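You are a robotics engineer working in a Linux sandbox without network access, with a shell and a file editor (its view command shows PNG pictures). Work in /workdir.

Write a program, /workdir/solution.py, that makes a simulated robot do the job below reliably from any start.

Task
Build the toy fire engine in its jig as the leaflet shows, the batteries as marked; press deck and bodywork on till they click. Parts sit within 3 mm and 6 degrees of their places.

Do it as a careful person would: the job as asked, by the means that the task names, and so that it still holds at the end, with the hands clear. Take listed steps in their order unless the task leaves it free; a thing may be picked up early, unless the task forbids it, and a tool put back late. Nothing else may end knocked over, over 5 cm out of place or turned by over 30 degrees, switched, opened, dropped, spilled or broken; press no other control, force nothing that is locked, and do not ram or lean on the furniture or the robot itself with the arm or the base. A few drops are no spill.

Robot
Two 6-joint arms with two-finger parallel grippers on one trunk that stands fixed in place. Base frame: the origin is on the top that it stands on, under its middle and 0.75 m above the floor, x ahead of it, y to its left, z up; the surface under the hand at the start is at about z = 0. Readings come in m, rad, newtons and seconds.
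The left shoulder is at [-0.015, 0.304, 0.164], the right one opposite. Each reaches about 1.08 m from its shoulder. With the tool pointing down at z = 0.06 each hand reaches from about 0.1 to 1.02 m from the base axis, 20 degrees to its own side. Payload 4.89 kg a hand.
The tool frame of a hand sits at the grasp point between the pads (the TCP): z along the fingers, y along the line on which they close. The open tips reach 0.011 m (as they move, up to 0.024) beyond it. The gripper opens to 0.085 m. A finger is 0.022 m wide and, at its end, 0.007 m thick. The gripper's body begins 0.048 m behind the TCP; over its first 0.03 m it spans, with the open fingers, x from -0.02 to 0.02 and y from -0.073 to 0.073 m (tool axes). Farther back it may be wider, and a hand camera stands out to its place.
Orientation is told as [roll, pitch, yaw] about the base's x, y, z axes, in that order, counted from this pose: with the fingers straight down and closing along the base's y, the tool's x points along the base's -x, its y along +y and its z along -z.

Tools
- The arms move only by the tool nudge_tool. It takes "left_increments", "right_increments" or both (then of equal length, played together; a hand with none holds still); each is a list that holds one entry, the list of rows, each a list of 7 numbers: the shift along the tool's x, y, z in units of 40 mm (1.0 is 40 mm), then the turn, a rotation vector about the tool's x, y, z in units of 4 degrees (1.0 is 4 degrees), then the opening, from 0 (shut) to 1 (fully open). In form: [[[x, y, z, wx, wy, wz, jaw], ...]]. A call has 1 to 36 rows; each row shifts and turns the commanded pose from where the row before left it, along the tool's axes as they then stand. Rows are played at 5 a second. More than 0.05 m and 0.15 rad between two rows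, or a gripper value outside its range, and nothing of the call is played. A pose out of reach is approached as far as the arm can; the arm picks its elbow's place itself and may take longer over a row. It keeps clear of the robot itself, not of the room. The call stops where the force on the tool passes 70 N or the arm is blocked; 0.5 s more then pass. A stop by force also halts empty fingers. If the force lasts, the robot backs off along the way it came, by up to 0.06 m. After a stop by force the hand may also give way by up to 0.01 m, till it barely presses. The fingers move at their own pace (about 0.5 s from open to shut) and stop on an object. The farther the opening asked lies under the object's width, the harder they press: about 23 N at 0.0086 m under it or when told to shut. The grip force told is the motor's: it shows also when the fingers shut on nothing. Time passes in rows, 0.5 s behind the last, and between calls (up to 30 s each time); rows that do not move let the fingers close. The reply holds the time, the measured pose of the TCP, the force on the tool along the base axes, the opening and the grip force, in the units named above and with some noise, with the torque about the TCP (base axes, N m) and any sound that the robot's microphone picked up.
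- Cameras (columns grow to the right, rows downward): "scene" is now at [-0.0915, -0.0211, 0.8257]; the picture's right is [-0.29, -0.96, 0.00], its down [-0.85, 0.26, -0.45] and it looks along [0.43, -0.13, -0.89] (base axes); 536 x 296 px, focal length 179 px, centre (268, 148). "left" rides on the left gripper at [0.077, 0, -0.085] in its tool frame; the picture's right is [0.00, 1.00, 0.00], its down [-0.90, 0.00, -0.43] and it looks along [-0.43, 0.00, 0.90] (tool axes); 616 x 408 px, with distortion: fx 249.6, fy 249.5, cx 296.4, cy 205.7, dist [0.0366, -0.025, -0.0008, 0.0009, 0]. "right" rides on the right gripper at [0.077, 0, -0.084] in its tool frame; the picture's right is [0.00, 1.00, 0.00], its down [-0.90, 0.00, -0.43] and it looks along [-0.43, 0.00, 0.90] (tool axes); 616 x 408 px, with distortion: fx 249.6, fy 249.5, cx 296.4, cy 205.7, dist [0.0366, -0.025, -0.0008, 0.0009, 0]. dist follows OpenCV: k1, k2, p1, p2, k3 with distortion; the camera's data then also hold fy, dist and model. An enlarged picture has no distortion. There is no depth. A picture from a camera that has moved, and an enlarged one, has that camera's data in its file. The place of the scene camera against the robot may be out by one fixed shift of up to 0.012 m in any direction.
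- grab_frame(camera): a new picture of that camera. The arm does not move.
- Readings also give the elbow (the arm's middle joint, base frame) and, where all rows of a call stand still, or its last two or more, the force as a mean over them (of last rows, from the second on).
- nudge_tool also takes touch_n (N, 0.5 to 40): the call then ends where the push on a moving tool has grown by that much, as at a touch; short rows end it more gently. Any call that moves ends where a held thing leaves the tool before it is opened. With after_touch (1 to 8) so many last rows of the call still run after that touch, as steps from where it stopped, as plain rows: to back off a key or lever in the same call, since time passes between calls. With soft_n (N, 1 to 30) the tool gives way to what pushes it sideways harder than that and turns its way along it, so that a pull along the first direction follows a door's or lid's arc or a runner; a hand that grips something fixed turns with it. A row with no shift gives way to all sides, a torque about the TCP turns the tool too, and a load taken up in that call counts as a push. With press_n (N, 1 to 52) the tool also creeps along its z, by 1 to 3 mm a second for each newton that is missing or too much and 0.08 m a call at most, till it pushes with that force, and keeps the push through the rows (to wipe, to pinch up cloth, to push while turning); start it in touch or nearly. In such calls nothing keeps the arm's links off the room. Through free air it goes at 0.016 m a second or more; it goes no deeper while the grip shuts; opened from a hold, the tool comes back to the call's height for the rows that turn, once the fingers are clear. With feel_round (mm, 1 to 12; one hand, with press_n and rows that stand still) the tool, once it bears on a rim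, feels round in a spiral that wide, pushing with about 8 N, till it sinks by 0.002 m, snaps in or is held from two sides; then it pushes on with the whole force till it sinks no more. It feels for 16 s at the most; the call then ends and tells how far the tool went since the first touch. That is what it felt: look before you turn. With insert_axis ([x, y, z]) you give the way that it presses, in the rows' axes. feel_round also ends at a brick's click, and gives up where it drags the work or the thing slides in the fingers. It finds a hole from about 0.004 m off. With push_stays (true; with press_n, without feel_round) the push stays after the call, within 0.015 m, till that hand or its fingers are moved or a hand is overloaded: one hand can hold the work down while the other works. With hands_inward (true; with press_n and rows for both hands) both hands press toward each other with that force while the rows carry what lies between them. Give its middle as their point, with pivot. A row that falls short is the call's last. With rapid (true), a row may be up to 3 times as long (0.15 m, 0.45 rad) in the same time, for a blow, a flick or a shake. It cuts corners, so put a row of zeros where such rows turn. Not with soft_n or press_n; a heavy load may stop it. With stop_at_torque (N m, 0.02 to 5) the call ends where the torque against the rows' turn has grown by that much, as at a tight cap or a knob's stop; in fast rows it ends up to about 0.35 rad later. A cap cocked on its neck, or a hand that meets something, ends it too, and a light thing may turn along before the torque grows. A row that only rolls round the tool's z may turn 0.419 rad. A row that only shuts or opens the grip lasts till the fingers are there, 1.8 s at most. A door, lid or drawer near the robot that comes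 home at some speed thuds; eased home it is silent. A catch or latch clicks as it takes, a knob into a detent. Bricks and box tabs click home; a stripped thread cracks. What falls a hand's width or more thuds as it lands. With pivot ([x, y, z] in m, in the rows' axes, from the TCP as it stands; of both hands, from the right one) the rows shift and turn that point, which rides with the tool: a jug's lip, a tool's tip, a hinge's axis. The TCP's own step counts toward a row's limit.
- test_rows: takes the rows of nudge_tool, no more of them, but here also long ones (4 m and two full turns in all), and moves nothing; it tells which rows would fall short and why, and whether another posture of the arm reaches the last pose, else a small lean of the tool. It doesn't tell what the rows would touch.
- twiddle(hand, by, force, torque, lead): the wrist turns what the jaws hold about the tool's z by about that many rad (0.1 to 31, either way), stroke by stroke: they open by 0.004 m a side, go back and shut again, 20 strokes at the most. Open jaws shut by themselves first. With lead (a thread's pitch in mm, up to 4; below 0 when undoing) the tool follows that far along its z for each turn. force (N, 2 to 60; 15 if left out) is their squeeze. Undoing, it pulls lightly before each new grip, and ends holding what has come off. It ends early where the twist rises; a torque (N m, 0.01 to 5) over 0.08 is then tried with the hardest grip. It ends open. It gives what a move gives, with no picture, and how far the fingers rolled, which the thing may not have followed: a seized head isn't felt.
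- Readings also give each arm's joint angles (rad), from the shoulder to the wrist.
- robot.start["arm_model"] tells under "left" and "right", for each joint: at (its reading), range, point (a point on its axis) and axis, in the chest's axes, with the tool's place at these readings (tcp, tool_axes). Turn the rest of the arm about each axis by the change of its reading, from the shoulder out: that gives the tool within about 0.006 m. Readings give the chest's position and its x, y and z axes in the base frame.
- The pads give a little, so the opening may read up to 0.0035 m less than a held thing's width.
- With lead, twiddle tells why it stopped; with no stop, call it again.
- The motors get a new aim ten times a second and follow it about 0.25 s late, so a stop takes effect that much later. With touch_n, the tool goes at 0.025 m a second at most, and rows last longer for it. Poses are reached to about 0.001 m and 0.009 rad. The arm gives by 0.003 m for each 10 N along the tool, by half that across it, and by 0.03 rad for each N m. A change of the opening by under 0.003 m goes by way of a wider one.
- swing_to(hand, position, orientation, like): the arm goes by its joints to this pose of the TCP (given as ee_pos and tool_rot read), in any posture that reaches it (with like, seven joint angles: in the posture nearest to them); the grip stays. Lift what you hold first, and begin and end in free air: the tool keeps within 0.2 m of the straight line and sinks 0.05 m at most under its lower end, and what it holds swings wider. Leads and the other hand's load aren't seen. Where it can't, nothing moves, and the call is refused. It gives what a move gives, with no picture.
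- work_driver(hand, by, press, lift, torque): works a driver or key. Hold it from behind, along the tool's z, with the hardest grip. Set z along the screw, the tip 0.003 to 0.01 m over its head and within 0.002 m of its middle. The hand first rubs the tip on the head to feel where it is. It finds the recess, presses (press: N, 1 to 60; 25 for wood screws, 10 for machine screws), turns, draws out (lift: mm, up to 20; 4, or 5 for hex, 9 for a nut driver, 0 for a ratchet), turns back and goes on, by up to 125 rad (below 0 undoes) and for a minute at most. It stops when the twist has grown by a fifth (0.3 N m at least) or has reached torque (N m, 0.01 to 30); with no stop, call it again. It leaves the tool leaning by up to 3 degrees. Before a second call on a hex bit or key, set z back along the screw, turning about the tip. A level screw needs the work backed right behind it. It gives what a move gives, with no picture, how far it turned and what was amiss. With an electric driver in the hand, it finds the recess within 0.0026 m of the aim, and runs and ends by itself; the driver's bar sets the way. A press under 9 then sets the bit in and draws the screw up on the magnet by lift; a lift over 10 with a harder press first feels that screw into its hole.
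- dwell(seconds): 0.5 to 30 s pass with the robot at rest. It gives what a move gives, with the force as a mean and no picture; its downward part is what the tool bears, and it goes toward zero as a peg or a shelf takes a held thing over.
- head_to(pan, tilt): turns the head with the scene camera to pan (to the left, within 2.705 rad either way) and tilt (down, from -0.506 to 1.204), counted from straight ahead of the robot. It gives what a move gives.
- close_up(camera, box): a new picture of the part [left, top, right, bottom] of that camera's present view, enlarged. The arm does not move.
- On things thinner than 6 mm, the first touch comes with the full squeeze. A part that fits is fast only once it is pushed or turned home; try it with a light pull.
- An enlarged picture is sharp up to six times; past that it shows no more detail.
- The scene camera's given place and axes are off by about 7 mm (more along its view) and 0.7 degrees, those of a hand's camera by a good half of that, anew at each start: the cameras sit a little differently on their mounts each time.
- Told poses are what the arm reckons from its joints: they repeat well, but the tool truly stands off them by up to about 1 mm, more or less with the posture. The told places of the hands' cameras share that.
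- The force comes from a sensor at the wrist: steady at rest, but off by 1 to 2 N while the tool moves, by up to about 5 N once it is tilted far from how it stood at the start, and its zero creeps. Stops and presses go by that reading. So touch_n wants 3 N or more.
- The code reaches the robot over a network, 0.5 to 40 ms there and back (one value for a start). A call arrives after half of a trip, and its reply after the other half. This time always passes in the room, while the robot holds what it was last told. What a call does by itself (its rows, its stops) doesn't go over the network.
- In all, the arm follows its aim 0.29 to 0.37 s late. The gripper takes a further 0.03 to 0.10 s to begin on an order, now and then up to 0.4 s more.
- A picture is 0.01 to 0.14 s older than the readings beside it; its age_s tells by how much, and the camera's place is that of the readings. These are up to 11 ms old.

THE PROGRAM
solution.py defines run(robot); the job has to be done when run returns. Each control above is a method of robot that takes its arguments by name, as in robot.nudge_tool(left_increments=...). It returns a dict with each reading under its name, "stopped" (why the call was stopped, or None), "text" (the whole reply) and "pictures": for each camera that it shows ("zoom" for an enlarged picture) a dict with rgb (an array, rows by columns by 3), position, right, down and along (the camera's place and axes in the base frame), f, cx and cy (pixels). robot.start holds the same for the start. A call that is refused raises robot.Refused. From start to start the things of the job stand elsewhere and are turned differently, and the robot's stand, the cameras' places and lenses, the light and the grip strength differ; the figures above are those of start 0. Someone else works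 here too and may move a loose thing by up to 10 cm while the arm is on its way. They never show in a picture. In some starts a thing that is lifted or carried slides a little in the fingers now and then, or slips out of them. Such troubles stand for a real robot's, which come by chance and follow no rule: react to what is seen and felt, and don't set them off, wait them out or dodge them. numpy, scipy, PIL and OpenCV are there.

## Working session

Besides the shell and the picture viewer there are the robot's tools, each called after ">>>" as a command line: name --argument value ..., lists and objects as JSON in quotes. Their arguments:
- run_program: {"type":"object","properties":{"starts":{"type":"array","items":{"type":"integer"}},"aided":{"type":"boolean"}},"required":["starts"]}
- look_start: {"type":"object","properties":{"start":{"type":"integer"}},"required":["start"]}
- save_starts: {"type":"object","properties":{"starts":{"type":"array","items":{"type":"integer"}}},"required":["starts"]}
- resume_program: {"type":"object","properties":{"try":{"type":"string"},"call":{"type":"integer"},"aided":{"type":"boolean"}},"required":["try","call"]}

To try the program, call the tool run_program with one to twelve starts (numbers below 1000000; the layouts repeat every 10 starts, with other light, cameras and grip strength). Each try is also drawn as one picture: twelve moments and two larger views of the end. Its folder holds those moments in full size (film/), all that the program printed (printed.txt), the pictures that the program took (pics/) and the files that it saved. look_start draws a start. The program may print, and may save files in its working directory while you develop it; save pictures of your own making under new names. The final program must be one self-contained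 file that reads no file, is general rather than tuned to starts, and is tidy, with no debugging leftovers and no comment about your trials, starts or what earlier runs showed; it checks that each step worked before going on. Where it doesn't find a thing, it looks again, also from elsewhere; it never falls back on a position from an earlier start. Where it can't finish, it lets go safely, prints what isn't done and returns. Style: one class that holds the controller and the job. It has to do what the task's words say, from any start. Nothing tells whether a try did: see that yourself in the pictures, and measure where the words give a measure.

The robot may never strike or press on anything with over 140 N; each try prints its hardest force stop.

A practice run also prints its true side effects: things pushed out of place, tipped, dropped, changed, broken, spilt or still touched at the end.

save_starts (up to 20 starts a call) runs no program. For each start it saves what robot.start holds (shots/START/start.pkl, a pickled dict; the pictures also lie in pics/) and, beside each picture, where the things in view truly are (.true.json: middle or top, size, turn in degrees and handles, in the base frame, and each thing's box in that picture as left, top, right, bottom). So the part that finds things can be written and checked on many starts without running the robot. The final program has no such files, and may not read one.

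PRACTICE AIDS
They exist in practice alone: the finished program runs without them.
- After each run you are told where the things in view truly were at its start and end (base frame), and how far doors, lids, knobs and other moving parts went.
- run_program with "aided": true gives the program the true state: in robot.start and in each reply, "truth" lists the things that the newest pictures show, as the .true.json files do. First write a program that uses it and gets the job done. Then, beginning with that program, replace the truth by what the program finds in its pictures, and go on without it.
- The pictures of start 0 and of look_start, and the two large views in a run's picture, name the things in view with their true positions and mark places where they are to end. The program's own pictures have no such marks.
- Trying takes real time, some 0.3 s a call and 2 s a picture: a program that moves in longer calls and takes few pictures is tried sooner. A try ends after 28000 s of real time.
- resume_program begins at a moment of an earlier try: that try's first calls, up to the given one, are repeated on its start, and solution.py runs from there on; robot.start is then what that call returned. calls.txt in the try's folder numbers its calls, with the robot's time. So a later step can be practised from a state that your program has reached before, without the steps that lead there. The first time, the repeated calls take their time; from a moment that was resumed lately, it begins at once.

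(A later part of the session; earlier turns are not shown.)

```bash
cd /workdir; cat dev/mk.py; ls; ls src 2>/dev/null; sed -n 826,946p solution.py
```

```text
"""mk.py final | dev [resume=FILE] [stop=STEP] [after=CODE]"""
import sys,glob
src=''.join(open(f).read() for f in sorted(glob.glob('/workdir/src/*.py')))
if sys.argv[1]=='dev':
    o=dict(a.split('=',1) for a in sys.argv[2:]); r=o.get('resume')
    after=o.get('after','all(b.put_on(s) for s in STEPS)')
    if after.endswith('.py'): after=open(after).read()
    src+=f"\n\nRESUME={('/workdir/'+r) if r else None!r}\nSTOP_AT={o.get('stop')!r}\nDROP={o.get('drop',0)}\nAFTER={after!r}\n"+open('/workdir/dev/harness.py').read()
compile(src,'solution.py','exec'); open('/workdir/solution.py','w').write(src); print(len(src.splitlines()),'lines')
dev
final_v1.py
final_v2.py
final_v3.py
final_v4.py
pics
runs
shots
solution.py
src
src_bak1
src_bak10
src_bak11
src_bak12
src_bak2
src_bak3
src_bak4
src_bak5
src_bak6
src_bak7
src_bak8
src_bak9
start0
a_geom.py
b_parts.py
c_vision.py
d_find.py
e_arm.py
f_job.py
g_do.py
WELL_CLEAR = .015        # the room that the hand likes to have on its way
STROKE = shape((BLACK, [block(-11, 11, -50, 50, 0, 25)]))       # what the fingertips pass through as they move


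def other(hand):
    return 'left' if hand == 'right' else 'right'


def base_of(hand):
    return np.array([.06, .42 * SIDE[hand], 0])


def fingertip(width):
    """How far (mm) the tips reach beyond the TCP at this opening (mm)."""
    return np.sqrt(57 ** 2 - (width / 2 - 5.5) ** 2) - 32.6


@lru_cache(None)
def gripper(width):
    """The hand in its tool frame, at an opening in whole mm."""
    tip, half = fingertip(width), width / 2

    def slab(x, *outline):
        return np.array([(s * x, y, z) for s in (1, -1) for y, z in outline], float)

    finger = [block(-11, 11, half, half + 7.5, tip - 37.5, tip),
              slab(8, (half + 7, tip - 5), (half + 14.5, tip - 11), (half + 14.5, tip - 45), (half + 7, tip - 45)),
              slab(14, (half + 4, tip - 40), (half + 16, tip - 38), (half + 32, tip - 52), (half + 31, tip - 64),
                   (73, -80), (66, -95), (30, -85)),
              slab(20, (half + 1, tip - 47), (half + 8, tip - 41), (half + 14, tip - 48), (19, -84), (6, -80))]
    body = [block(-20, 20, -22, 22, -78, -52), lathe(0, 0, [(38, -145), (38, -90), (30, -62)], sides=12),
            lathe(0, 0, [(45, -300), (45, -145)], sides=12)]
    return shape((BLACK, [half for solid in finger for half in mirrored(solid, y=True)] + body),
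                 (DARK, [block(38, 100, -25, 25, -125, -95)]))


def under_tips(width):
    """What the fingertips have come down on, in the tool frame, at this opening (mm)."""
    tip = fingertip(width)
    return shape((GREY, mirrored(block(-11, 11, width / 2, width / 2 + 7.5, tip, tip + 9), y=True)))


def grips(width, tips, xs=(0,), ys=(0,), yaws=(0,), lean=50, cost=0.):
    """Ways to hold a part, the best first, as the tool's pose in its frame. The fingertips come down to the
    height tips (mm), and the hand may lean (degrees)."""
    def hold(x, y, yaw, tilt):
        pads = flat(x * MM, y * MM, (tips + PAD * np.cos(tilt) + 11 * abs(np.sin(tilt))) * MM, yaw)
        return pads @ pose(turn=(0, tilt, 0)) @ DOWN @ flat(z=(PAD - fingertip(width)) * MM)

    return [Record(width=width, lean=abs(tilt), hold=hold(x, y, *np.radians([yaw + flip, tilt])),
                   cost=cost + .4 * rank + (tilt / 10) ** 2 * .35 + .4 * bool(tilt))
            for rank, x in enumerate(xs) for y in ys for yaw in yaws for flip in (0, 180)
            for tilt in range(-lean, lean + 1, 10)]


# The grips that leave the fingers room where the part is put on.
GRIPS = dict(
    chassis=grips(56, 1.5, xs=(8, 28, -32, 46, -55)), axle=grips(14, 32.5, ys=(36, -36), lean=0),
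    battery=grips(14, 4.3, xs=(0, 3, -3), lean=30), gearbox=grips(25.6, 8, xs=(-5, -25, 8)),
    deck=grips(56, 3, xs=(5, 28, 50)),
    reel=grips(26, 1.5, yaws=(90,)), seat=grips(40, 1.5) + grips(22, 1.5, yaws=(90,), cost=1),
    tank=grips(56, 20, xs=(0, 25, -20)), cab=grips(56, 26),
    turntable=grips(38, 1.5) + grips(38, 1.5, yaws=(45, 90, 135), cost=.4),
    lightbar=grips(14, 1.5, yaws=(90,)) + grips(44, 1.5, cost=.3), ladder=grips(26, 1.5, xs=(-40, -64, -15, 10)))

# Further ones, to fetch a part out of a tight spot.
SPARE_GRIPS = dict(
    chassis=grips(56, 1.5, xs=(75, -80, 115, -115), cost=3),
    axle=grips(43.4, 15, ys=(36, -36), yaws=(90,), lean=0, cost=1) + grips(11.2, 17, yaws=(90,), lean=0, cost=2),
    battery=grips(14, 5.3, xs=(16, -16), lean=30, cost=1) + grips(50, 3, yaws=(90,), lean=30, cost=2),
    gearbox=grips(25.6, 13, xs=(-5, -45), cost=1) + grips(19.6, 10, xs=(45,), cost=2),
    deck=grips(56, 11, xs=(5, -35, 50, -75, 85, -115, 115), cost=2), reel=grips(26, 10, cost=1),
    seat=grips(40, 7, cost=1) + grips(7, 20, xs=(-7.5,), yaws=(90,), cost=2),
    tank=grips(56, 34, xs=(0, 30, -30, 58, -58), cost=1), cab=grips(62, 30, yaws=(90,), cost=1) + grips(56, 42, cost=1),
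    turntable=grips(38, 7, yaws=(0, 45, 90, 135), cost=1), lightbar=grips(14, 7, ys=(0, 14, -14), yaws=(90,), cost=1),
    ladder=grips(26, 5, xs=(-10, 30, -70, 70), cost=2))


def pinches(width, across, *centres, depths=(6, 1, -3), yaws=(0,)):
    """Ways to hold a part between two faces from any side: the pads close along that axis of it, and the tips
    reach so deep beyond one of these points (mm)."""
    axis = dict(x=flat(yaw=PI / 2), y=flat(), z=pose(turn=(PI / 2, 0, 0)))[across]
    return [Record(width=width, cost=4 + .7 * rank, hold=flat(*np.multiply(centre, MM), np.radians(yaw)) @ axis
                   @ pose(turn=(0, angle, 0)) @ flat(yaw=flip) @ flat(z=(depth - fingertip(width)) * MM))
            for centre in centres for yaw in yaws for angle in np.arange(36) * PI / 18 for flip in (0, PI)
            for rank, depth in enumerate(depths)]


# Those for a part that has fallen over, or that lies out of reach of the others.
PINCHES = dict(
    chassis=pinches(56, 'y', (120, 0, 4), (-120, 0, 4)) + pinches(8.8, 'z', (10, 26, 4.4), (10, -26, 4.4), depths=(5,)),
    axle=(pinches(43.4, 'x', (0, 36, 21.7), (0, -36, 21.7), depths=(6,))
          + pinches(14, 'y', (0, 36, 21.7), (0, -36, 21.7), depths=(-11,))),
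    battery=pinches(14, 'y', (0, 0, 7)),
    gearbox=(pinches(25.6, 'y', (-48, 0, 10)) + pinches(19.6, 'y', (48, 0, 10))
             + pinches(21.4, 'z', (0, 5, 10.7), (0, -5, 10.7), depths=(4, 0))),
    deck=pinches(56, 'y', (115, 0, 10), (-115, 0, 10)) + pinches(21, 'z', (0, 18, 10.5), (0, -18, 10.5), depths=(4,)),
    reel=pinches(26, 'y', (0, 0, 9.8)), seat=pinches(40, 'y', (-2, 0, 10)) + pinches(22, 'x', (0, 0, 9)),
    tank=pinches(56, 'y', (50, 0, 22), (-50, 0, 22)) + pinches(44, 'z', (0, 16, 22), (0, -16, 22), depths=(4,)),
    cab=pinches(56, 'y', (0, 0, 26), depths=(-6,)) + pinches(62, 'x', (0, 0, 22), depths=(-6,)),
    turntable=pinches(38, 'y', (0, 0, 7), yaws=range(0, 180, 20)),
    lightbar=pinches(44, 'y', (0, 0, 7), depths=(3, 0, -2)) + pinches(14, 'x', (0, 0, 7)),
    ladder=pinches(26, 'y', (-72, 0, 6), (72, 0, 6)) + pinches(12, 'z', (-45, 9, 6), (-45, -9, 6), depths=(4, 1)))


def above_mat(tool, *widths):
    return all(moved(tool, gripper(round(width)).corners)[:, 2].min() > .7 * MM for width in widths)


def least_tilt(body, hold, width):
    """A part's pose on the mat, as nearly upright as the hand that holds it so can put it; None if it cannot."""
    axis, lean = np.cross(hold[:3, 2], (0, 0, -1)) + 1e-9, np.arccos(np.clip(-hold[2, 2], -1, 1))
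    for steepest in np.radians([70, 60, 50, 40]):
        lie = pose(turn=axis / norm(axis) * max(lean - steepest, 0))
        corner = body.corners[np.argmin(moved(lie, body.corners)[:, 2])]
        lie = shifted(lie, corner * (1, 1, 0) - moved(lie, corner))
        if above_mat(lie @ hold, width, width + RELEASE):
            return lie
    return None
```

```bash
cd /workdir; cat > solution.py <<'EOF'
def run(robot):
    r = robot.grab_frame(camera='scene')
    t = r.get('truth')
    for x in (t if isinstance(t, list) else [t]):
        print(x)
EOF
cat dev/harness.py | head -120
```

```text
# practice harness: logs calls, draws fits, keeps states for resume_program
import sys,pickle,time,os,traceback,glob as _glob
LOG=open('log.txt','w')
def log(*a): print(*a,file=LOG,flush=True)
def say(*a): log(*a); print(*a)
def r1(v,n=1): return np.round(np.asarray(v,float),n).tolist()
def ptxt(m): return f"({m[0,3]/MM:.1f},{m[1,3]/MM:.1f},{m[2,3]/MM:.1f} y{np.degrees(yaw_of(m)):.1f})"
NAME={id(v):k for k,v in SHAPES.items()}
CUR=Record(n=0,b=None,depth=0,truth=None,ref=None,drop=False,close=[]); RNG=np.random.default_rng()
def overlay(view,body,place,others,col):
    if not hasattr(view,'no'): return
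    if getattr(view,'im',None) is None: view.im=(255*(view.rgb/255.)**.7).astype(np.uint8)
    e=visible_edges(view,body,place,others,4)
    for a in np.round(project(view,moved(place,e.points))).astype(int): view.im[a[1],a[0]]=col
    cv2.imwrite(f'fit_{view.no:03d}.png',view.im[...,::-1])
_fit,_recognise=fit,recognise
def fit(views,body,place,spread,others=(),pivot=np.eye(4),*a,**k):
    new,q=_fit(views,body,place,spread,others,pivot,*a,**k)
    if not CUR.depth:
        ref=CUR.ref if CUR.ref is not None and id(body) in NAME else place
        d=inv(ref@pivot)@new@pivot
        log('   fit',*[getattr(v,'no','-') for v in views],NAME.get(id(body),'engine'),'d',r1(d[:3,3]/MM),r1(np.degrees(turn_of(d))),'q %.2f'%q)
        for v in views: overlay(v,body,new,others,(255,0,255) if id(body) in NAME else (0,255,255))
    return new,q
TN={'chassis':'chassis','wheel axle':'axle','drive gearbox':'gearbox','penlight battery':'battery','bench seat':'seat','hose reel':'reel','deck':'deck','cab':'cab','light bar':'lightbar','tank body':'tank','turntable':'turntable','ladder':'ladder'}
def truth(label,kind,place,axes=None):
    S=SHAPES[kind]; c=moved(place,(S.low+S.high)/2); T=[t for t in CUR.truth or [] if TN.get(t['name'])==kind]
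    if T:
        t=min(T,key=lambda t:norm(t['centre']-c)); R=(place if axes is None else axes)[:3,:3]
        log('   TRUE',label,kind,r1((t['centre']-c)@R/MM),'yaw',r1((t['yaw']-np.degrees(yaw_of(place))+90)%180-90),'tilt',t['tilt'])
def recognise(view,kind,place,others=(),*a,**k):
    CUR.depth+=1; new,q=_recognise(view,kind,place,others,*a,**k); CUR.depth-=1
    if CUR.b.verbose: log('   rec',getattr(view,'no','-'),kind,ptxt(place),'->',ptxt(new),'q %.2f'%q); overlay(view,SHAPES[kind],new,others,(255,0,255))
    return new,q
DROPPED=set()
class Dev(FireEngineBuilder):
    verbose=True; last_stop=None
    def __init__(s,robot): super().__init__(robot); CUR.b=s; s.t0=time.time()
    def call(s,name,**k):
        CUR.n+=1; r=super().call(name,**k); CUR.truth=r.get('truth') or CUR.truth; s.last_stop=r.get('stopped') or s.last_stop
        hand='left' if 'left_increments' in k else 'right' if 'right_increments' in k else k.get('camera') or k.get('hand') or s.active or 'right'
        extra=' | '.join(l for l in r['text'].split('\n') if l and not l.startswith(('t:','left_','right_','chest','head pan','left joints','right joints','The pictures','pictures','stops so far')))
        if 'leant' in extra or 'its limit' in extra or 'pop' in extra: print(CUR.n,extra[:90])
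        if name=='test_rows':
            if 'in reach' not in extra: log(CUR.n,name,extra[:300])
        elif name in('close_up','grab_frame'):
            log(CUR.n,name,hand); pickle.dump(dict(pic=list(r['pictures'].values())[0],mount=s.mount.get(hand),tool=s.tool(hand) if hand in SIDE else None,width=s.width(hand) if hand in SIDE else 0,hand=hand,truth=r.get('truth'),jig=s.jig,built=s.built,loose=s.loose,step=s.step.name,now={a:b for a,b in s.now.items() if a!='pictures'}),open(f'pic_{CUR.n:03d}.pkl','wb'))
        else:
            rows=k.get(hand+'_increments',[[]])[0]; opt={a:(r1(b,2) if a=='insert_axis' else b) for a,b in k.items() if 'increments' not in a}
            log(CUR.n,'t%.1f'%r['t'],name[:5],hand[0],len(rows),opt or '',ptxt(s.tool(hand)),'F',r1(r[hand+'_force']),'w%.1f'%s.width(hand),'g%.0f'%r[hand+'_grasp_force'],extra[:260].replace('the force on the tool changed by as much as was asked; the commanded pose now lies on the row\'s line, as far along as the tool got','TOUCH'))
        return r
    def close_up(s,*a,**k): v=super().close_up(*a,**k); v.no=CUR.n; return v
    def frame(s,*a,**k): v=super().frame(*a,**k); v.no=CUR.n; return v
    def identify(s,views,kind,*a,**k):
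        s.verbose=False; f=super().identify(views,kind,*a,**k); s.verbose=True
        log('  identify',kind,[ptxt(p) for p in f]); return f
    def calibrate(s,hand):
        new=hand not in s.mount; ok=super().calibrate(hand)
        if new: log('  calibrate',hand,ok,*((r1(s.mount[hand][:3,3]/MM),r1(np.degrees(turn_of(s.mount[hand])),2),ptxt(s.jig)) if ok else ()))
        return ok
    def set_in(s,plan):
        n=CUR.n; ok=super().set_in(plan); d=s.tool(s.active)[:3,3]-(s.seat_of(s.step)@plan.hold)[:3,3]; log('  SET',s.step.name,ok,r1(d/MM),'calls',CUR.n-n)
        if CUR.n-n>6: say('set_in',s.step.name,ok,n,CUR.n-n)
        return ok
    def relay(s,part):
        t=time.time(); f=fallen_over(part); r=super().relay(part)
        if f or not r: say('relay',part.kind,'fallen' if f else '',r,CUR.n)
        return r
    def pick(s,plan):
        log(f"  PICK {plan.part.kind} {plan.hand} cost {plan.cost:.1f} lean {np.degrees(np.arccos(min(1,-take_of(plan)[2,2]))):.0f} room {plan.room/MM:.1f} at {ptxt(plan.part.pose)} goal {ptxt(plan.goal)} tilt {np.degrees(norm(turn_of(plan.lie))):.0f} w {plan.width}")
        nb=len(plan.part.barred); ok=super().pick(plan)
        if not ok and len(plan.part.barred)>nb: say('pick failed',plan.part.kind,CUR.n)
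        return ok
    def carry(s,plan):
        key=(s.step.name,len(s.built)); CUR.drop=RNG.random()<DROP and key not in DROPPED; mine=CUR.drop
        if mine: DROPPED.add(key)
        s.last_stop=None; ok=super().carry(plan); CUR.drop=False
        if not ok and not mine: say('carry failed',plan.part.kind,CUR.n,str(s.last_stop)[-60:-20])
        return ok
    def line_up(s,plan):
        CUR.ref=held=s.tool(plan.hand)@inv(plan.hold); old=plan.hold; r=super().line_up(plan); CUR.ref=None
        d=old@inv(plan.hold)
        if norm(d-np.eye(4))>5e-4: say('slid',s.step.name,CUR.n,r1(d[:3,3]/MM),r1(np.degrees(turn_of(d))))
        truth('held',plan.part.kind,held,flat(yaw=yaw_of(plan.hold@np.eye(4))+yaw_of(held))); return r
    def look_at(s,hand,part):
        r=super().look_at(hand,part); truth('loose',part.kind,part.pose)
        if r is not None: say('gone',r.kind,'' if r is part else 'NEIGHBOUR',CUR.n)
        return r
    def read_marks(s):
        r=super().read_marks(); log('  marks',r,s.plus_forward); return r
    def put_back(s,plan): say('put back',plan.part.kind,CUR.n); super().put_back(plan)
    def press(s,step,*a): n=s.not_fast(); r=super().press(step,*a); say('pressed',step.name,r,n,'->',s.not_fast(),CUR.n); return r
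    def check(s,part):
        r=super().check(part); truth('seated',s.step.kind,s.seat_of(s.step) if r is None else s.jig@r)
        if r is None: say('check failed',s.step.name,CUR.n)
        return r
    def search_for(s,kind,views,hints=()):
        n=CUR.n; known=s.things(); T=[t for t in CUR.truth or [] if TN.get(t['name'])==kind]; CUR.close=[]
        CUR.depth+=1; ok=super().search_for(kind,views,hints); CUR.depth-=1
        p=s.loose[-1].pose if ok else None; T=[t for t in CUR.truth or [] if TN.get(t['name'])==kind] or T
        pickle.dump(dict(kind=kind,views=[v.no for v in views],close=[v.no for v in CUR.close],known=[(NAME[id(b)],m) for b,m in known],fixed=s.fixed,truth=T,found=p,hints=hints),open(f'search_{n:03d}.pkl','wb'))
        if ok:
            c=middle_of(SHAPES[kind],p); t=min(T,key=lambda t:norm(t['centre']-c)) if T else None
            say('found',kind,n,ptxt(p),'up',r1(p[2,:3],2),*(('err',r1((t['centre']-c)/MM,0),'yaw',t['yaw'],'tilt',t['tilt']) if t else ()))
            for v in CUR.close: overlay(v,SHAPES[kind],p,s.things(s.loose[-1]),(255,0,255))
        else: say('NOT found',kind,n,[(t['centre'],t['tilt']) for t in T])
        return ok
    def look_round(s,*a): v=super().look_round(*a); CUR.close=CUR.close+v if CUR.depth else v; return v
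    def survey(s): say('survey',CUR.n) if s.loose or len(s.built)>1 else 0; super().survey()
    def play(s,hand,path,still=0,**k):
        if CUR.drop:
            CUR.drop=False; n=int(RNG.integers(2,min(len(path),12)+1)); tilt=pose(turn=RNG.normal(size=3)*(.04,.08,.04)*(n<len(path)-3))
            head=path[:n-1]+[path[n-1]@tilt]; head=line(s.aim[hand],head[0],.05,.14)+[q for a,c in zip(head,head[1:]) for q in line(a,c,.05,.14)]
            tail=[q@tilt for q in (path[n:n+2]+[path[min(n+1,len(path)-1)]]*3)[:3]]; rows=s.rows(hand,head+tail)
            for r in rows[-4:]: r[6]=min(1,(s.width(hand)+8)/JAW)
            for i in range(0,len(rows),36): s.call('nudge_tool',**{hand+'_increments':[rows[i:i+36]]})
            s.aim[hand]=s.tool(hand); say(f'DROP {s.step.name} {n}/{len(path)} call {CUR.n}'); return 'dropped'
        return super().play(hand,path,still,**k)
    def keep(s):
        d={k:v for k,v in vars(s).items() if k not in('robot','now')}
```

>>> resume_program --try "047_start245" --call 486 --aided true

```text
start 245: the program ran to its end; ended at 740 s after 1 calls; force stops 0; side effects: none; picture: runs/048_start245/film.png
truly, at the start (base frame, m): chassis middle [0.21, 0.343, 0.015], turned 70.0 degrees; wheel axle middle [0.343, 0.608, 0.024], turned -149.0 degrees; wheel axle middle [0.461, 0.58, 0.022], turned -89.0 degrees; wheel axle middle [0.404, 0.414, 0.024], turned 6.0 degrees; drive gearbox middle [0.349, 0.257, 0.011], turned 109.0 degrees; penlight battery middle [0.433, 0.257, 0.012], turned -5.0 degrees; penlight battery middle [0.429, 0.211, 0.012], turned -5.0 degrees; bench seat middle [0.381, 0.087, 0.017], turned 38.0 degrees; hose reel middle [0.434, 0.013, 0.01], turned -74.0 degrees; hose reel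 middle [0.202, -0.033, 0.01], turned -51.0 degrees; deck middle [0.129, -0.143, 0.018], turned -93.0 degrees; cab middle [0.293, -0.369, 0.029], turned -83.0 degrees; light bar middle [0.188, 0.176, 0.008], turned 83.0 degrees; tank body middle [0.289, -0.166, 0.029], turned -118.0 degrees; turntable middle [0.51, -0.176, 0.012], turned 180.0 degrees; ladder middle [0.41, -0.137, 0.006], turned -72.0 degrees
truly, at the end (base frame, m): wheel axle middle [0.276, 0.161, 0.034], turned 90.0 degrees; wheel axle middle [0.276, 0.019, 0.034], turned 90.0 degrees; wheel axle middle [0.274, 0.233, 0.034], turned 91.0 degrees; drive gearbox middle [0.276, 0.09, 0.037], turned -90.0 degrees; penlight battery middle [0.289, 0.197, 0.033], turned -89.0 degrees; penlight battery middle [0.261, 0.197, 0.033], turned 90.0 degrees; deck middle [0.275, 0.116, 0.049], turned -90.0 degrees; cab middle [0.276, 0.02, 0.081], turned -90.0 degrees; light bar middle [0.276, 0.007, 0.112], turned 91.0 degrees; tank body middle [0.275, 0.126, 0.081], turned -90.0 degrees; ladder middle [0.278, 0.108, 0.116], turned -88.0 degrees; carton of wheels middle [0.64, 0.54, 0.075], turned -89.0 degrees; wheel rest middle [0.364, 0.502, 0.005], turned -94.0 degrees; carton of shafts middle [0.655, 0.76, 0.045], turned -93.0 degrees; motor cap middle [0.355, 0.785, 0.008], turned -90.0 degrees
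{'name': 'wheel axle', 'centre': [0.276, 0.161, 0.034], 'size': [0.043, 0.086, 0.043], 'yaw': 90.0, 'tilt': 15, 'foot_top_z': [0.007, 0.06]}
{'name': 'wheel axle', 'centre': [0.276, 0.019, 0.034], 'size': [0.043, 0.086, 0.043], 'yaw': 90.0, 'tilt': 15, 'foot_top_z': [0.007, 0.06]}
{'name': 'wheel axle', 'centre': [0.274, 0.233, 0.034], 'size': [0.043, 0.086, 0.043], 'yaw': 91.0, 'tilt': 15, 'foot_top_z': [0.007, 0.06]}
{'name': 'drive gearbox', 'centre': [0.276, 0.09, 0.037], 'size': [0.114, 0.026, 0.021], 'yaw': -90.0, 'tilt': 0, 'foot_top_z': [0.026, 0.047]}
{'name': 'penlight battery', 'centre': [0.289, 0.197, 0.033], 'size': [0.05, 0.014, 0.014], 'yaw': -89.0, 'tilt': 9, 'foot_top_z': [0.025, 0.041]}
{'name': 'penlight battery', 'centre': [0.261, 0.197, 0.033], 'size': [0.05, 0.014, 0.014], 'yaw': 90.0, 'tilt': 10, 'foot_top_z': [0.025, 0.041]}
{'name': 'bench seat', 'centre': [0.276, 0.031, 0.076], 'size': [0.022, 0.04, 0.033], 'yaw': -90.0, 'tilt': 0, 'foot_top_z': [0.059, 0.092]}
{'name': 'hose reel', 'centre': [0.29, 0.23, 0.062], 'size': [0.026, 0.026, 0.02], 'yaw': -43.0, 'tilt': 0, 'foot_top_z': [0.052, 0.072]}
{'name': 'deck', 'centre': [0.275, 0.116, 0.049], 'size': [0.266, 0.056, 0.035], 'yaw': -90.0, 'tilt': 0, 'foot_top_z': [0.031, 0.066]}
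{'name': 'cab', 'centre': [0.276, 0.02, 0.081], 'size': [0.062, 0.056, 0.058], 'yaw': -90.0, 'tilt': 0, 'foot_top_z': [0.052, 0.111]}
{'name': 'light bar', 'centre': [0.276, 0.007, 0.112], 'size': [0.014, 0.044, 0.015], 'yaw': 91.0, 'tilt': 0, 'foot_top_z': [0.104, 0.119]}
{'name': 'tank body', 'centre': [0.275, 0.126, 0.081], 'size': [0.142, 0.056, 0.058], 'yaw': -90.0, 'tilt': 0, 'foot_top_z': [0.052, 0.11]}
{'name': 'turntable', 'centre': [0.275, 0.176, 0.108], 'size': [0.038, 0.038, 0.024], 'yaw': -87.0, 'tilt': 0, 'foot_top_z': [0.096, 0.12]}
{'name': 'ladder', 'centre': [0.278, 0.108, 0.116], 'size': [0.164, 0.026, 0.012], 'yaw': -88.0, 'tilt': 0, 'foot_top_z': [0.11, 0.122]}
{'name': 'carton of wheels', 'centre': [0.64, 0.54, 0.075], 'size': [0.21, 0.16, 0.15], 'yaw': -89.0, 'tilt': 0, 'foot_top_z': [0.0, 0.15]}
{'name': 'wheel rest', 'centre': [0.364, 0.502, 0.005], 'size': [0.193, 0.092, 0.009], 'yaw': -94.0, 'tilt': 0, 'foot_top_z': [0.0, 0.009]}
```

```bash
cd /workdir; cp final_v4.py solution.py; sed -n 120,200p dev/harness.py; for d in runs/046_start*; do echo == $d; awk '/PICK turntable/{p=1} p' $d/log.txt | grep -E "TRUE (held|seated|loose) (turntable|ladder)|fit .* (turntable|ladder) d" | grep -E "TRUE" | cut -c1-110; done
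```

```text
        d={k:v for k,v in vars(s).items() if k not in('robot','now')}
        pickle.dump(d,open(f'state_{CUR.n:03d}.pkl','wb'))
    def put_on(s,step):
        if step.name in s.built: return True
        log(f'== {step.name} (call {CUR.n}, t {s.now["t"]:.0f}, wall {time.time()-s.t0:.0f})'); s.keep()
        if STOP_AT==step.name: return False
        return super().put_on(step)
    def prepare(s):
        log(f'== prepare (call {CUR.n}, t {s.now["t"]:.0f}, wall {time.time()-s.t0:.0f})'); s.keep(); super().prepare()
def run(robot):
    b=Dev(robot)
    try:
        if RESUME:
            vars(b).update(pickle.load(open(RESUME,'rb'))); b.t0=time.time(); CUR.n=int(RESUME[-7:-4]); b.step=[s for s in STEPS if s.name==b.step.name][0]
            exec(AFTER,dict(globals(),b=b))
        else: b.build()
    except Exception: log(traceback.format_exc()); print(traceback.format_exc()[-700:])
    say('calls',CUR.n,'t',b.now['t'],'wall %.0f'%(time.time()-b.t0))
== runs/046_start215
   TRUE loose turntable [0.9, 0.0, -0.2] yaw -0.0 tilt 0
   TRUE held turntable [-1.0, 0.4, -0.1] yaw -0.1 tilt 0
   TRUE seated turntable [0.3, 0.6, -0.1] yaw -0.3 tilt 0
   TRUE loose ladder [-1.0, -0.7, -0.2] yaw -0.3 tilt 0
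   TRUE held ladder [-0.4, 0.1, -0.5] yaw -0.3 tilt 0
   TRUE seated ladder [0.4, -0.1, 1.9] yaw -0.3 tilt 0
== runs/046_start224
   TRUE loose turntable [-0.9, 0.3, -0.0] yaw 0.2 tilt 0
   TRUE held turntable [-0.5, 0.2, 0.1] yaw 0.2 tilt 0
   TRUE seated turntable [-0.6, 0.4, -0.1] yaw -0.4 tilt 0
   TRUE loose ladder [-0.7, 0.2, -0.2] yaw 0.3 tilt 0
   TRUE loose ladder [0.8, -0.3, -0.2] yaw 0.2 tilt 0
   TRUE held ladder [-0.4, 0.3, -0.2] yaw -0.4 tilt 0
   TRUE seated ladder [0.6, 0.0, 1.9] yaw -0.4 tilt 0
== runs/046_start230
   TRUE loose turntable [0.3, 0.5, 0.1] yaw -0.0 tilt 0
   TRUE loose turntable [0.4, 0.7, -0.1] yaw 0.1 tilt 0
   TRUE held turntable [0.6, -0.3, -0.4] yaw 0.3 tilt 0
   TRUE seated turntable [0.8, 0.5, -0.1] yaw 0.3 tilt 0
   TRUE loose ladder [-0.1, 0.5, -0.1] yaw 0.2 tilt 0
   TRUE loose ladder [0.3, -0.5, -0.5] yaw 0.1 tilt 0
   TRUE held ladder [0.1, -0.4, -0.7] yaw 0.4 tilt 0
   TRUE seated ladder [0.3, 0.3, 1.9] yaw 0.2 tilt 0
== runs/046_start231
   TRUE loose turntable [0.6, 0.4, -0.2] yaw 0.1 tilt 0
   TRUE loose turntable [0.5, 0.2, -0.2] yaw -0.1 tilt 0
   TRUE held turntable [-0.2, -0.4, -0.4] yaw 0.1 tilt 0
   TRUE seated turntable [-0.7, -0.5, -0.1] yaw 0.1 tilt 0
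   TRUE loose ladder [0.1, -0.0, -0.2] yaw -0.2 tilt 0
   TRUE held ladder [-0.1, -0.1, -0.6] yaw 0.0 tilt 0
   TRUE seated ladder [-0.4, 0.5, 1.9] yaw 0.0 tilt 0
== runs/046_start232
   TRUE loose turntable [-0.4, 0.5, -0.4] yaw 0.4 tilt 0
   TRUE held turntable [0.2, -0.5, -1.0] yaw 0.1 tilt 0
   TRUE seated turntable [0.5, 0.2, -0.1] yaw -0.2 tilt 0
   TRUE loose ladder [-0.6, 0.0, -0.4] yaw -0.2 tilt 0
   TRUE held ladder [-1.1, 0.3, -12.3] yaw -0.1 tilt 9
   TRUE seated ladder [0.2, 0.4, 1.9] yaw 0.1 tilt 0
== runs/046_start233
   TRUE loose turntable [-0.9, 0.1, -0.3] yaw -0.3 tilt 0
   TRUE held turntable [-0.8, -0.1, -0.7] yaw 0.2 tilt 0
   TRUE seated turntable [0.8, -1.0, -0.1] yaw 1.1 tilt 0
   TRUE loose ladder [0.3, -0.6, -0.4] yaw -0.1 tilt 0
   TRUE held ladder [-0.3, -0.3, -0.6] yaw -0.5 tilt 0
   TRUE seated ladder [-0.1, 0.7, 1.9] yaw 0.1 tilt 0
== runs/046_start234
   TRUE loose turntable [-0.3, 0.5, -0.2] yaw 0.1 tilt 0
   TRUE held turntable [-1.0, 0.3, 0.1] yaw 0.3 tilt 0
   TRUE seated turntable [-0.8, 0.8, -0.1] yaw 0.2 tilt 0
   TRUE loose ladder [0.5, -0.8, -0.1] yaw 0.1 tilt 0
   TRUE held ladder [-0.0, -0.5, 0.2] yaw 0.3 tilt 0
   TRUE seated ladder [-0.8, -0.1, 1.9] yaw 0.3 tilt 0
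== runs/046_start235
   TRUE loose turntable [-0.4, 0.1, -0.1] yaw -0.0 tilt 0
   TRUE held turntable [-0.6, -0.4, -0.1] yaw -2.0 tilt 0
   TRUE seated turntable [0.6, 0.0, -0.1] yaw -0.6 tilt 0
   TRUE loose ladder [0.6, 0.1, -0.3] yaw -0.4 tilt 0
   TRUE held ladder [0.0, 0.4, -0.2] yaw 0.2 tilt 0
   TRUE seated ladder [0.6, 0.6, 1.9] yaw 0.3 tilt 0
== runs/046_start236
   TRUE loose turntable [0.8, -0.1, -0.4] yaw -0.3 tilt 0
   TRUE held turntable [0.1, -0.3, 0.1] yaw 0.2 tilt 0
   TRUE seated turntable [-0.7, -0.8, -0.1] yaw -0.5 tilt 0
   TRUE loose ladder [-0.1, -0.6, -0.5] yaw -0.3 tilt 0
   TRUE held ladder [0.1, -0.0, -0.3] yaw -0.2 tilt 0
   TRUE seated ladder [-0.6, -0.3, 1.9] yaw 0.6 tilt 0
== runs/046_start237
   TRUE loose turntable [0.8, 0.2, -0.1] yaw -0.4 tilt 0
   TRUE loose turntable [0.5, 0.2, -0.2] yaw -0.3 tilt 0
   TRUE held turntable [0.0, -0.6, -0.7] yaw -0.0 tilt 0
   TRUE seated turntable [0.6, -0.5, -0.1] yaw -0.1 tilt 0
   TRUE loose ladder [0.1, -0.0, -0.1] yaw -0.4 tilt 0
   TRUE loose ladder [-12.5, 56.3, -0.1] yaw -1.4 tilt 0
   TRUE loose ladder [-0.8, 0.6, -0.1] yaw 0.3 tilt 0
   TRUE held ladder [-0.2, -1.0, -0.3] yaw 0.1 tilt 0
   TRUE seated ladder [0.6, 0.2, 1.9] yaw -0.2 tilt 0
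== runs/046_start238
   TRUE loose turntable [-0.1, 0.3, -0.1] yaw -0.4 tilt 0
   TRUE held turntable [0.1, -0.2, -0.3] yaw 0.0 tilt 0
   TRUE seated turntable [1.3, 0.8, -0.1] yaw 0.0 tilt 0
   TRUE loose ladder [0.2, 0.4, -0.2] yaw -0.3 tilt 0
   TRUE held ladder [-0.9, -0.5, -8.0] yaw -0.1 tilt 7
   TRUE seated ladder [1.2, 1.0, 1.9] yaw 0.1 tilt 0
== runs/046_start239
   TRUE loose turntable [0.0, 0.0, -0.3] yaw 0.2 tilt 0
   TRUE held turntable [0.1, -0.1, -0.7] yaw 0.4 tilt 0
   TRUE seated turntable [1.1, 0.1, -0.1] yaw 0.5 tilt 0
   TRUE loose ladder [0.3, -0.2, -0.2] yaw 0.1 tilt 0
   TRUE held ladder [0.0, 0.2, 0.2] yaw -0.4 tilt 0
   TRUE seated ladder [0.5, -0.2, 1.9] yaw -0.4 tilt 0
```

```bash
cd /workdir; awk '/PICK turntable/{p=1} p' runs/046_start235/log.txt | cut -c1-220 | head -150
```

```text
  PICK turntable left cost 1.3 lean 10 room 6.0 at (509.0,-175.5,0.0 y179.7) goal (274.1,176.8,96.0 y-90.0) tilt 0 w 38
388 t570.0 nudge l 22  (506.6,-174.8,93.9 y-0.2) F [0.3, -0.4, 0.3] w53.9 g0 
389 close_up left
   rec 389 turntable (509.0,-175.5,0.0 y179.7) -> (509.6,-175.9,0.0 y-180.0) q 0.61
   TRUE loose turntable [-0.4, 0.1, -0.1] yaw -0.0 tilt 0
391 t572.2 nudge l 2  (506.4,-174.9,55.5 y0.3) F [0.4, -0.5, 0.7] w53.9 g0 
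392 t574.3 nudge l 3 {'touch_n': 4} (506.3,-174.6,25.7 y0.3) F [0.6, 0.0, 0.8] w53.9 g0 
393 t575.3 nudge l 1  (506.3,-174.6,25.7 y0.3) F [0.2, -0.3, 0.8] w41.3 g0 
394 t576.3 nudge l 1  (506.3,-174.7,25.8 y0.3) F [0.2, -0.1, 1.1] w38.1 g31 
396 t582.1 nudge l 24  (273.6,173.2,143.8 y90.3) F [-0.3, -0.7, 0.1] w38.1 g31 
397 close_up left
   fit 397 turntable d [-0.3, 0.2, -0.0] [0.0, 0.2, -0.0] q 0.51
   fit 397 turntable d [-0.0, 0.2, -0.2] [-0.0, 0.0, -2.1] q 0.54
   fit 397 engine d [0.2, 0.4, 0.1] [0.0, 0.0, -0.2] q 0.64
   TRUE held turntable [-0.6, -0.4, -0.1] yaw -2.0 tilt 0
398 t584.4 nudge l 2 {'touch_n': 6} (274.0,173.2,132.6 y90.3) F [-0.7, -0.7, 0.2] w38.1 g32 
399 t585.6 nudge l 3 {'touch_n': 5} (274.0,172.6,128.2 y90.2) F [-0.6, -0.7, 0.5] w38.1 g31 
400 t587.4 nudge l 19 {'touch_n': 3} (274.3,172.8,127.0 y90.2) F [0.5, 0.0, 0.6] w38.1 g31 stopped in row 6 (left hand): TOUCH
401 t590.6 nudge l 20 {'touch_n': 5} (274.4,173.2,122.2 y90.3) F [-0.4, -0.2, -0.6] w38.1 g31 heard: snap | stopped in row 13 (left hand): TOUCH
  SET turntable True [0.3, -0.2, 0.4] calls 5
402 t591.7 nudge l 1  (274.3,173.1,123.0 y90.3) F [-0.2, -0.2, -0.2] w42.7 g0 
403 t592.9 nudge l 3  (273.8,172.4,164.9 y90.3) F [-0.1, -0.7, -0.6] w42.7 g0 
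405 t594.4 nudge l 4  (273.6,170.6,204.3 y90.1) F [0.5, -0.6, -0.4] w84.7 g0 
406 close_up left
408 t596.6 nudge l 7  (309.6,209.2,192.0 y90.5) F [0.3, -0.9, -0.4] w84.7 g0 
409 close_up left
   fit 406 engine d [0.1, 0.2, 0.4] [0.0, 0.0, -0.0] q 0.60
   fit 409 engine d [0.1, -0.3, 0.2] [-0.0, 0.0, 0.1] q 0.48
   fit 406 409 turntable d [0.3, -0.1, 0.3] [-0.2, 0.0, -2.0] q 0.64
   TRUE seated turntable [0.6, 0.0, -0.1] yaw -0.6 tilt 0
== lightbar (call 409, t 597, wall 922)
  PICK lightbar left cost 0.5 lean 0 room 6.0 at (186.5,175.3,-0.0 y82.6) goal (273.8,7.7,104.0 y-90.3) tilt 0 w 14
411 t604.1 nudge l 23  (186.3,175.2,95.0 y-7.5) F [-0.1, -0.7, 0.5] w30.4 g0 
412 close_up left
   rec 412 lightbar (186.5,175.3,-0.0 y82.6) -> (186.6,176.1,0.0 y83.1) q 0.52
   TRUE loose lightbar [0.1, -1.4, 0.3] yaw -0.1 tilt 0
414 t605.7 nudge l 2  (186.5,175.9,49.2 y-7.0) F [0.3, -1.0, 0.8] w30.4 g0 
415 t607.5 nudge l 2 {'touch_n': 4} (186.6,175.7,26.0 y-7.0) F [0.2, -0.5, 0.3] w30.4 g0 
416 t608.5 nudge l 1  (186.6,175.7,26.0 y-7.0) F [0.4, -0.7, 0.1] w17.1 g0 
417 t609.5 nudge l 1  (186.6,175.7,26.0 y-7.0) F [0.7, -0.6, 0.3] w14.0 g30 
419 t613.3 nudge l 15  (272.9,7.4,150.4 y-0.7) F [0.3, -0.6, 0.3] w14.0 g30 
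420 close_up left
   fit 420 lightbar d [0.2, -0.0, -0.0] [0.0, -0.0, 0.0] q 0.46
   fit 420 lightbar d [-0.0, -0.0, 0.3] [0.0, 0.0, 0.0] q 0.46
   fit 420 engine d [-0.1, -0.5, -0.3] [-0.0, 0.0, 0.2] q 0.61
   TRUE held lightbar [1.1, -0.4, -0.1] yaw -0.3 tilt 0
421 t615.4 nudge l 2 {'touch_n': 6} (272.9,7.4,139.1 y-0.2) F [0.2, -1.0, -0.1] w14.0 g30 
422 t616.5 nudge l 2 {'touch_n': 5} (272.7,7.6,135.7 y-0.2) F [0.2, -0.7, -0.2] w14.0 g30 
423 t619.5 nudge l 20 {'touch_n': 3} (272.9,7.3,130.3 y-0.2) F [-0.5, 0.5, -1.4] w14.0 g30 heard: snap | stopped in row 13 (left hand): TOUCH
  SET lightbar True [-0.9, -0.4, 0.3] calls 4
424 t620.6 nudge l 1  (272.8,7.3,131.1 y-0.2) F [0.4, -0.8, 0.0] w19.6 g0 
425 t621.8 nudge l 3  (273.3,7.9,173.0 y-0.2) F [0.1, -0.4, -1.1] w19.6 g0 
427 t623.1 nudge l 3  (269.2,7.2,207.4 y-0.2) F [0.5, -0.4, -0.7] w84.7 g0 
428 close_up left
430 t625.3 nudge l 7  (306.7,43.0,195.2 y-0.1) F [-0.1, -2.1, -0.5] w84.7 g0 
431 close_up left
   fit 428 engine d [0.3, -0.3, -0.4] [0.0, 0.0, 0.2] q 0.56
   fit 431 engine d [0.2, -0.2, 0.2] [0.0, -0.0, 0.1] q 0.66
   fit 428 431 lightbar d [0.0, -0.1, 0.3] [0.2, 0.2, 0.1] q 0.60
   TRUE seated lightbar [0.7, 0.3, 0.3] yaw 0.2 tilt 0
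== ladder (call 431, t 625, wall 964)
  PICK ladder left cost 0.2 lean 0 room 6.0 at (409.3,-136.0,-0.0 y-71.6) goal (272.4,108.6,110.0 y-91.4) tilt 0 w 26
433 t631.9 nudge l 18  (396.6,-97.7,93.8 y-71.3) F [0.4, -0.2, -0.6] w41.6 g0 
434 close_up left
   rec 434 ladder (409.3,-136.0,-0.0 y-71.6) -> (409.7,-136.5,0.3 y-71.6) q 0.69
   rec 434 ladder (416.9,-158.7,-0.0 y-71.6) -> (409.7,-136.5,0.3 y-71.6) q 0.69
   rec 434 ladder (401.7,-113.2,-0.0 y-71.6) -> (409.7,-136.5,0.3 y-71.6) q 0.69
   rec 434 ladder (424.5,-181.5,-0.0 y-71.6) -> (421.4,-171.7,0.1 y108.4) q 0.58
   rec 434 ladder (394.2,-90.4,-0.0 y-71.6) -> (405.6,-124.3,0.1 y-71.6) q 0.56
   rec 434 ladder (432.1,-204.3,-0.0 y-71.6) -> (421.4,-171.7,0.2 y108.4) q 0.58
   rec 434 ladder (386.6,-67.7,-0.0 y-71.6) -> (397.5,-99.8,-0.1 y-71.6) q 0.49
   rec 434 ladder (439.7,-227.0,-0.0 y-71.6) -> (429.7,-196.5,0.1 y108.4) q 0.50
   rec 434 ladder (379.0,-44.9,-0.0 y-71.6) -> (389.2,-75.2,-0.2 y-71.6) q 0.43
   TRUE loose ladder [0.6, 0.1, -0.3] yaw -0.4 tilt 0
436 t643.2 nudge l 2  (397.0,-98.6,44.7 y-71.3) F [0.6, -0.8, -0.1] w41.6 g0 
437 t644.8 nudge l 2 {'touch_n': 4} (396.7,-98.5,25.9 y-71.3) F [0.2, -0.5, 0.0] w41.6 g0 
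438 t645.8 nudge l 1  (396.7,-98.5,25.9 y-71.3) F [0.1, -0.6, -0.1] w28.7 g0 
439 t646.8 nudge l 1  (396.7,-98.5,25.9 y-71.3) F [0.0, -0.8, 0.5] w25.9 g32 
441 t651.3 nudge l 18  (273.5,149.2,180.8 y-91.2) F [0.5, -0.2, -0.4] w25.9 g31 
442 close_up left
   fit 442 ladder d [0.2, -0.1, -0.0] [-0.0, -0.2, 0.0] q 0.63
   fit 442 ladder d [0.1, -0.2, 1.0] [0.1, -3.3, -0.2] q 0.36
   fit 442 ladder d [-0.1, -0.2, 0.4] [-0.0, -0.0, 0.1] q 0.64
   fit 442 ladder d [-0.2, -0.3, -1.2] [0.0, 2.8, -0.2] q 0.37
   fit 442 engine d [-0.2, 0.3, 0.1] [0.0, -0.0, 0.1] q 0.59
   TRUE held ladder [0.0, 0.4, -0.2] yaw 0.2 tilt 0
443 t655.0 nudge l 3 {'touch_n': 6} (273.2,148.7,145.8 y-91.2) F [0.4, -0.8, 0.1] w25.9 g32 
444 t657.7 nudge l 10 {'touch_n': 3} (273.7,148.7,138.3 y-91.3) F [0.7, -0.9, -0.4] w25.9 g31 
445 t658.7 nudge l 2 {'touch_n': 6} (273.8,148.7,138.4 y-91.2) F [0.4, -0.5, -0.4] w25.9 g32 
  SET ladder True [0.5, -0.1, 2.8] calls 4
446 t659.8 nudge l 1  (273.4,148.7,137.2 y-91.2) F [0.2, -1.1, -0.2] w30.8 g0 
447 t661.0 nudge l 3  (273.5,148.5,179.5 y-91.2) F [-0.2, -0.6, -0.3] w30.8 g0 
449 t662.5 nudge l 4  (271.1,113.8,211.6 y-91.2) F [0.3, 0.2, -0.3] w85.1 g0 
450 close_up left
452 t664.6 nudge l 7  (236.2,75.9,198.9 y-91.3) F [-0.8, 0.2, 0.7] w85.1 g0 
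453 close_up left
   fit 450 engine d [-0.1, -0.0, 0.1] [0.0, 0.0, 0.1] q 0.65
   fit 453 engine d [0.1, 0.5, 0.2] [0.0, -0.0, 0.0] q 0.53
   fit 450 453 ladder d [-0.1, -0.0, 1.3] [0.3, -0.3, 0.1] q 0.74
   fit 450 453 ladder d [-0.1, -0.0, 1.0] [0.4, -0.4, 0.1] q 0.58
   fit 450 453 ladder d [-0.1, -0.0, 1.1] [0.3, -0.4, 0.1] q 0.63
   fit 450 453 ladder d [-0.0, 0.0, 1.2] [0.3, -0.3, 0.1] q 0.63
   fit 450 453 ladder d [-0.1, 0.1, 1.3] [0.3, -0.4, 0.1] q 0.61
   TRUE seated ladder [0.6, 0.6, 1.9] yaw 0.3 tilt 0
455 t670.7 nudge l 7  (273.8,174.7,196.0 y-91.6) F [0.1, -0.5, -0.2] w0.0 g29 
456 t672.7 nudge l 2 {'touch_n': 5} (274.0,174.5,160.7 y-91.5) F [0.3, -0.5, 0.3] w0.0 g28 
457 t674.4 nudge l 5 {'touch_n': 5} (274.2,174.2,151.7 y-91.6) F [-0.3, -0.6, 0.7] w0.0 g28 
458 t677.8 nudge l 20 {'touch_n': 3} (274.1,174.0,146.7 y-91.6) F [0.2, -0.4, 0.0] w0.0 g28 heard: snap | stopped in row 14 (left hand): TOUCH
459 t679.0 nudge l 3  (273.2,174.5,196.4 y-91.1) F [0.1, -0.5, -0.1] w0.0 g28 
pressed ladder True 1 -> 0 459
461 t683.1 nudge l 17  (454.7,564.7,360.6 y20.0) F [-0.3, -0.6, -0.3] w85.1 g0 
calls 461 t 683.1 wall 1047
```

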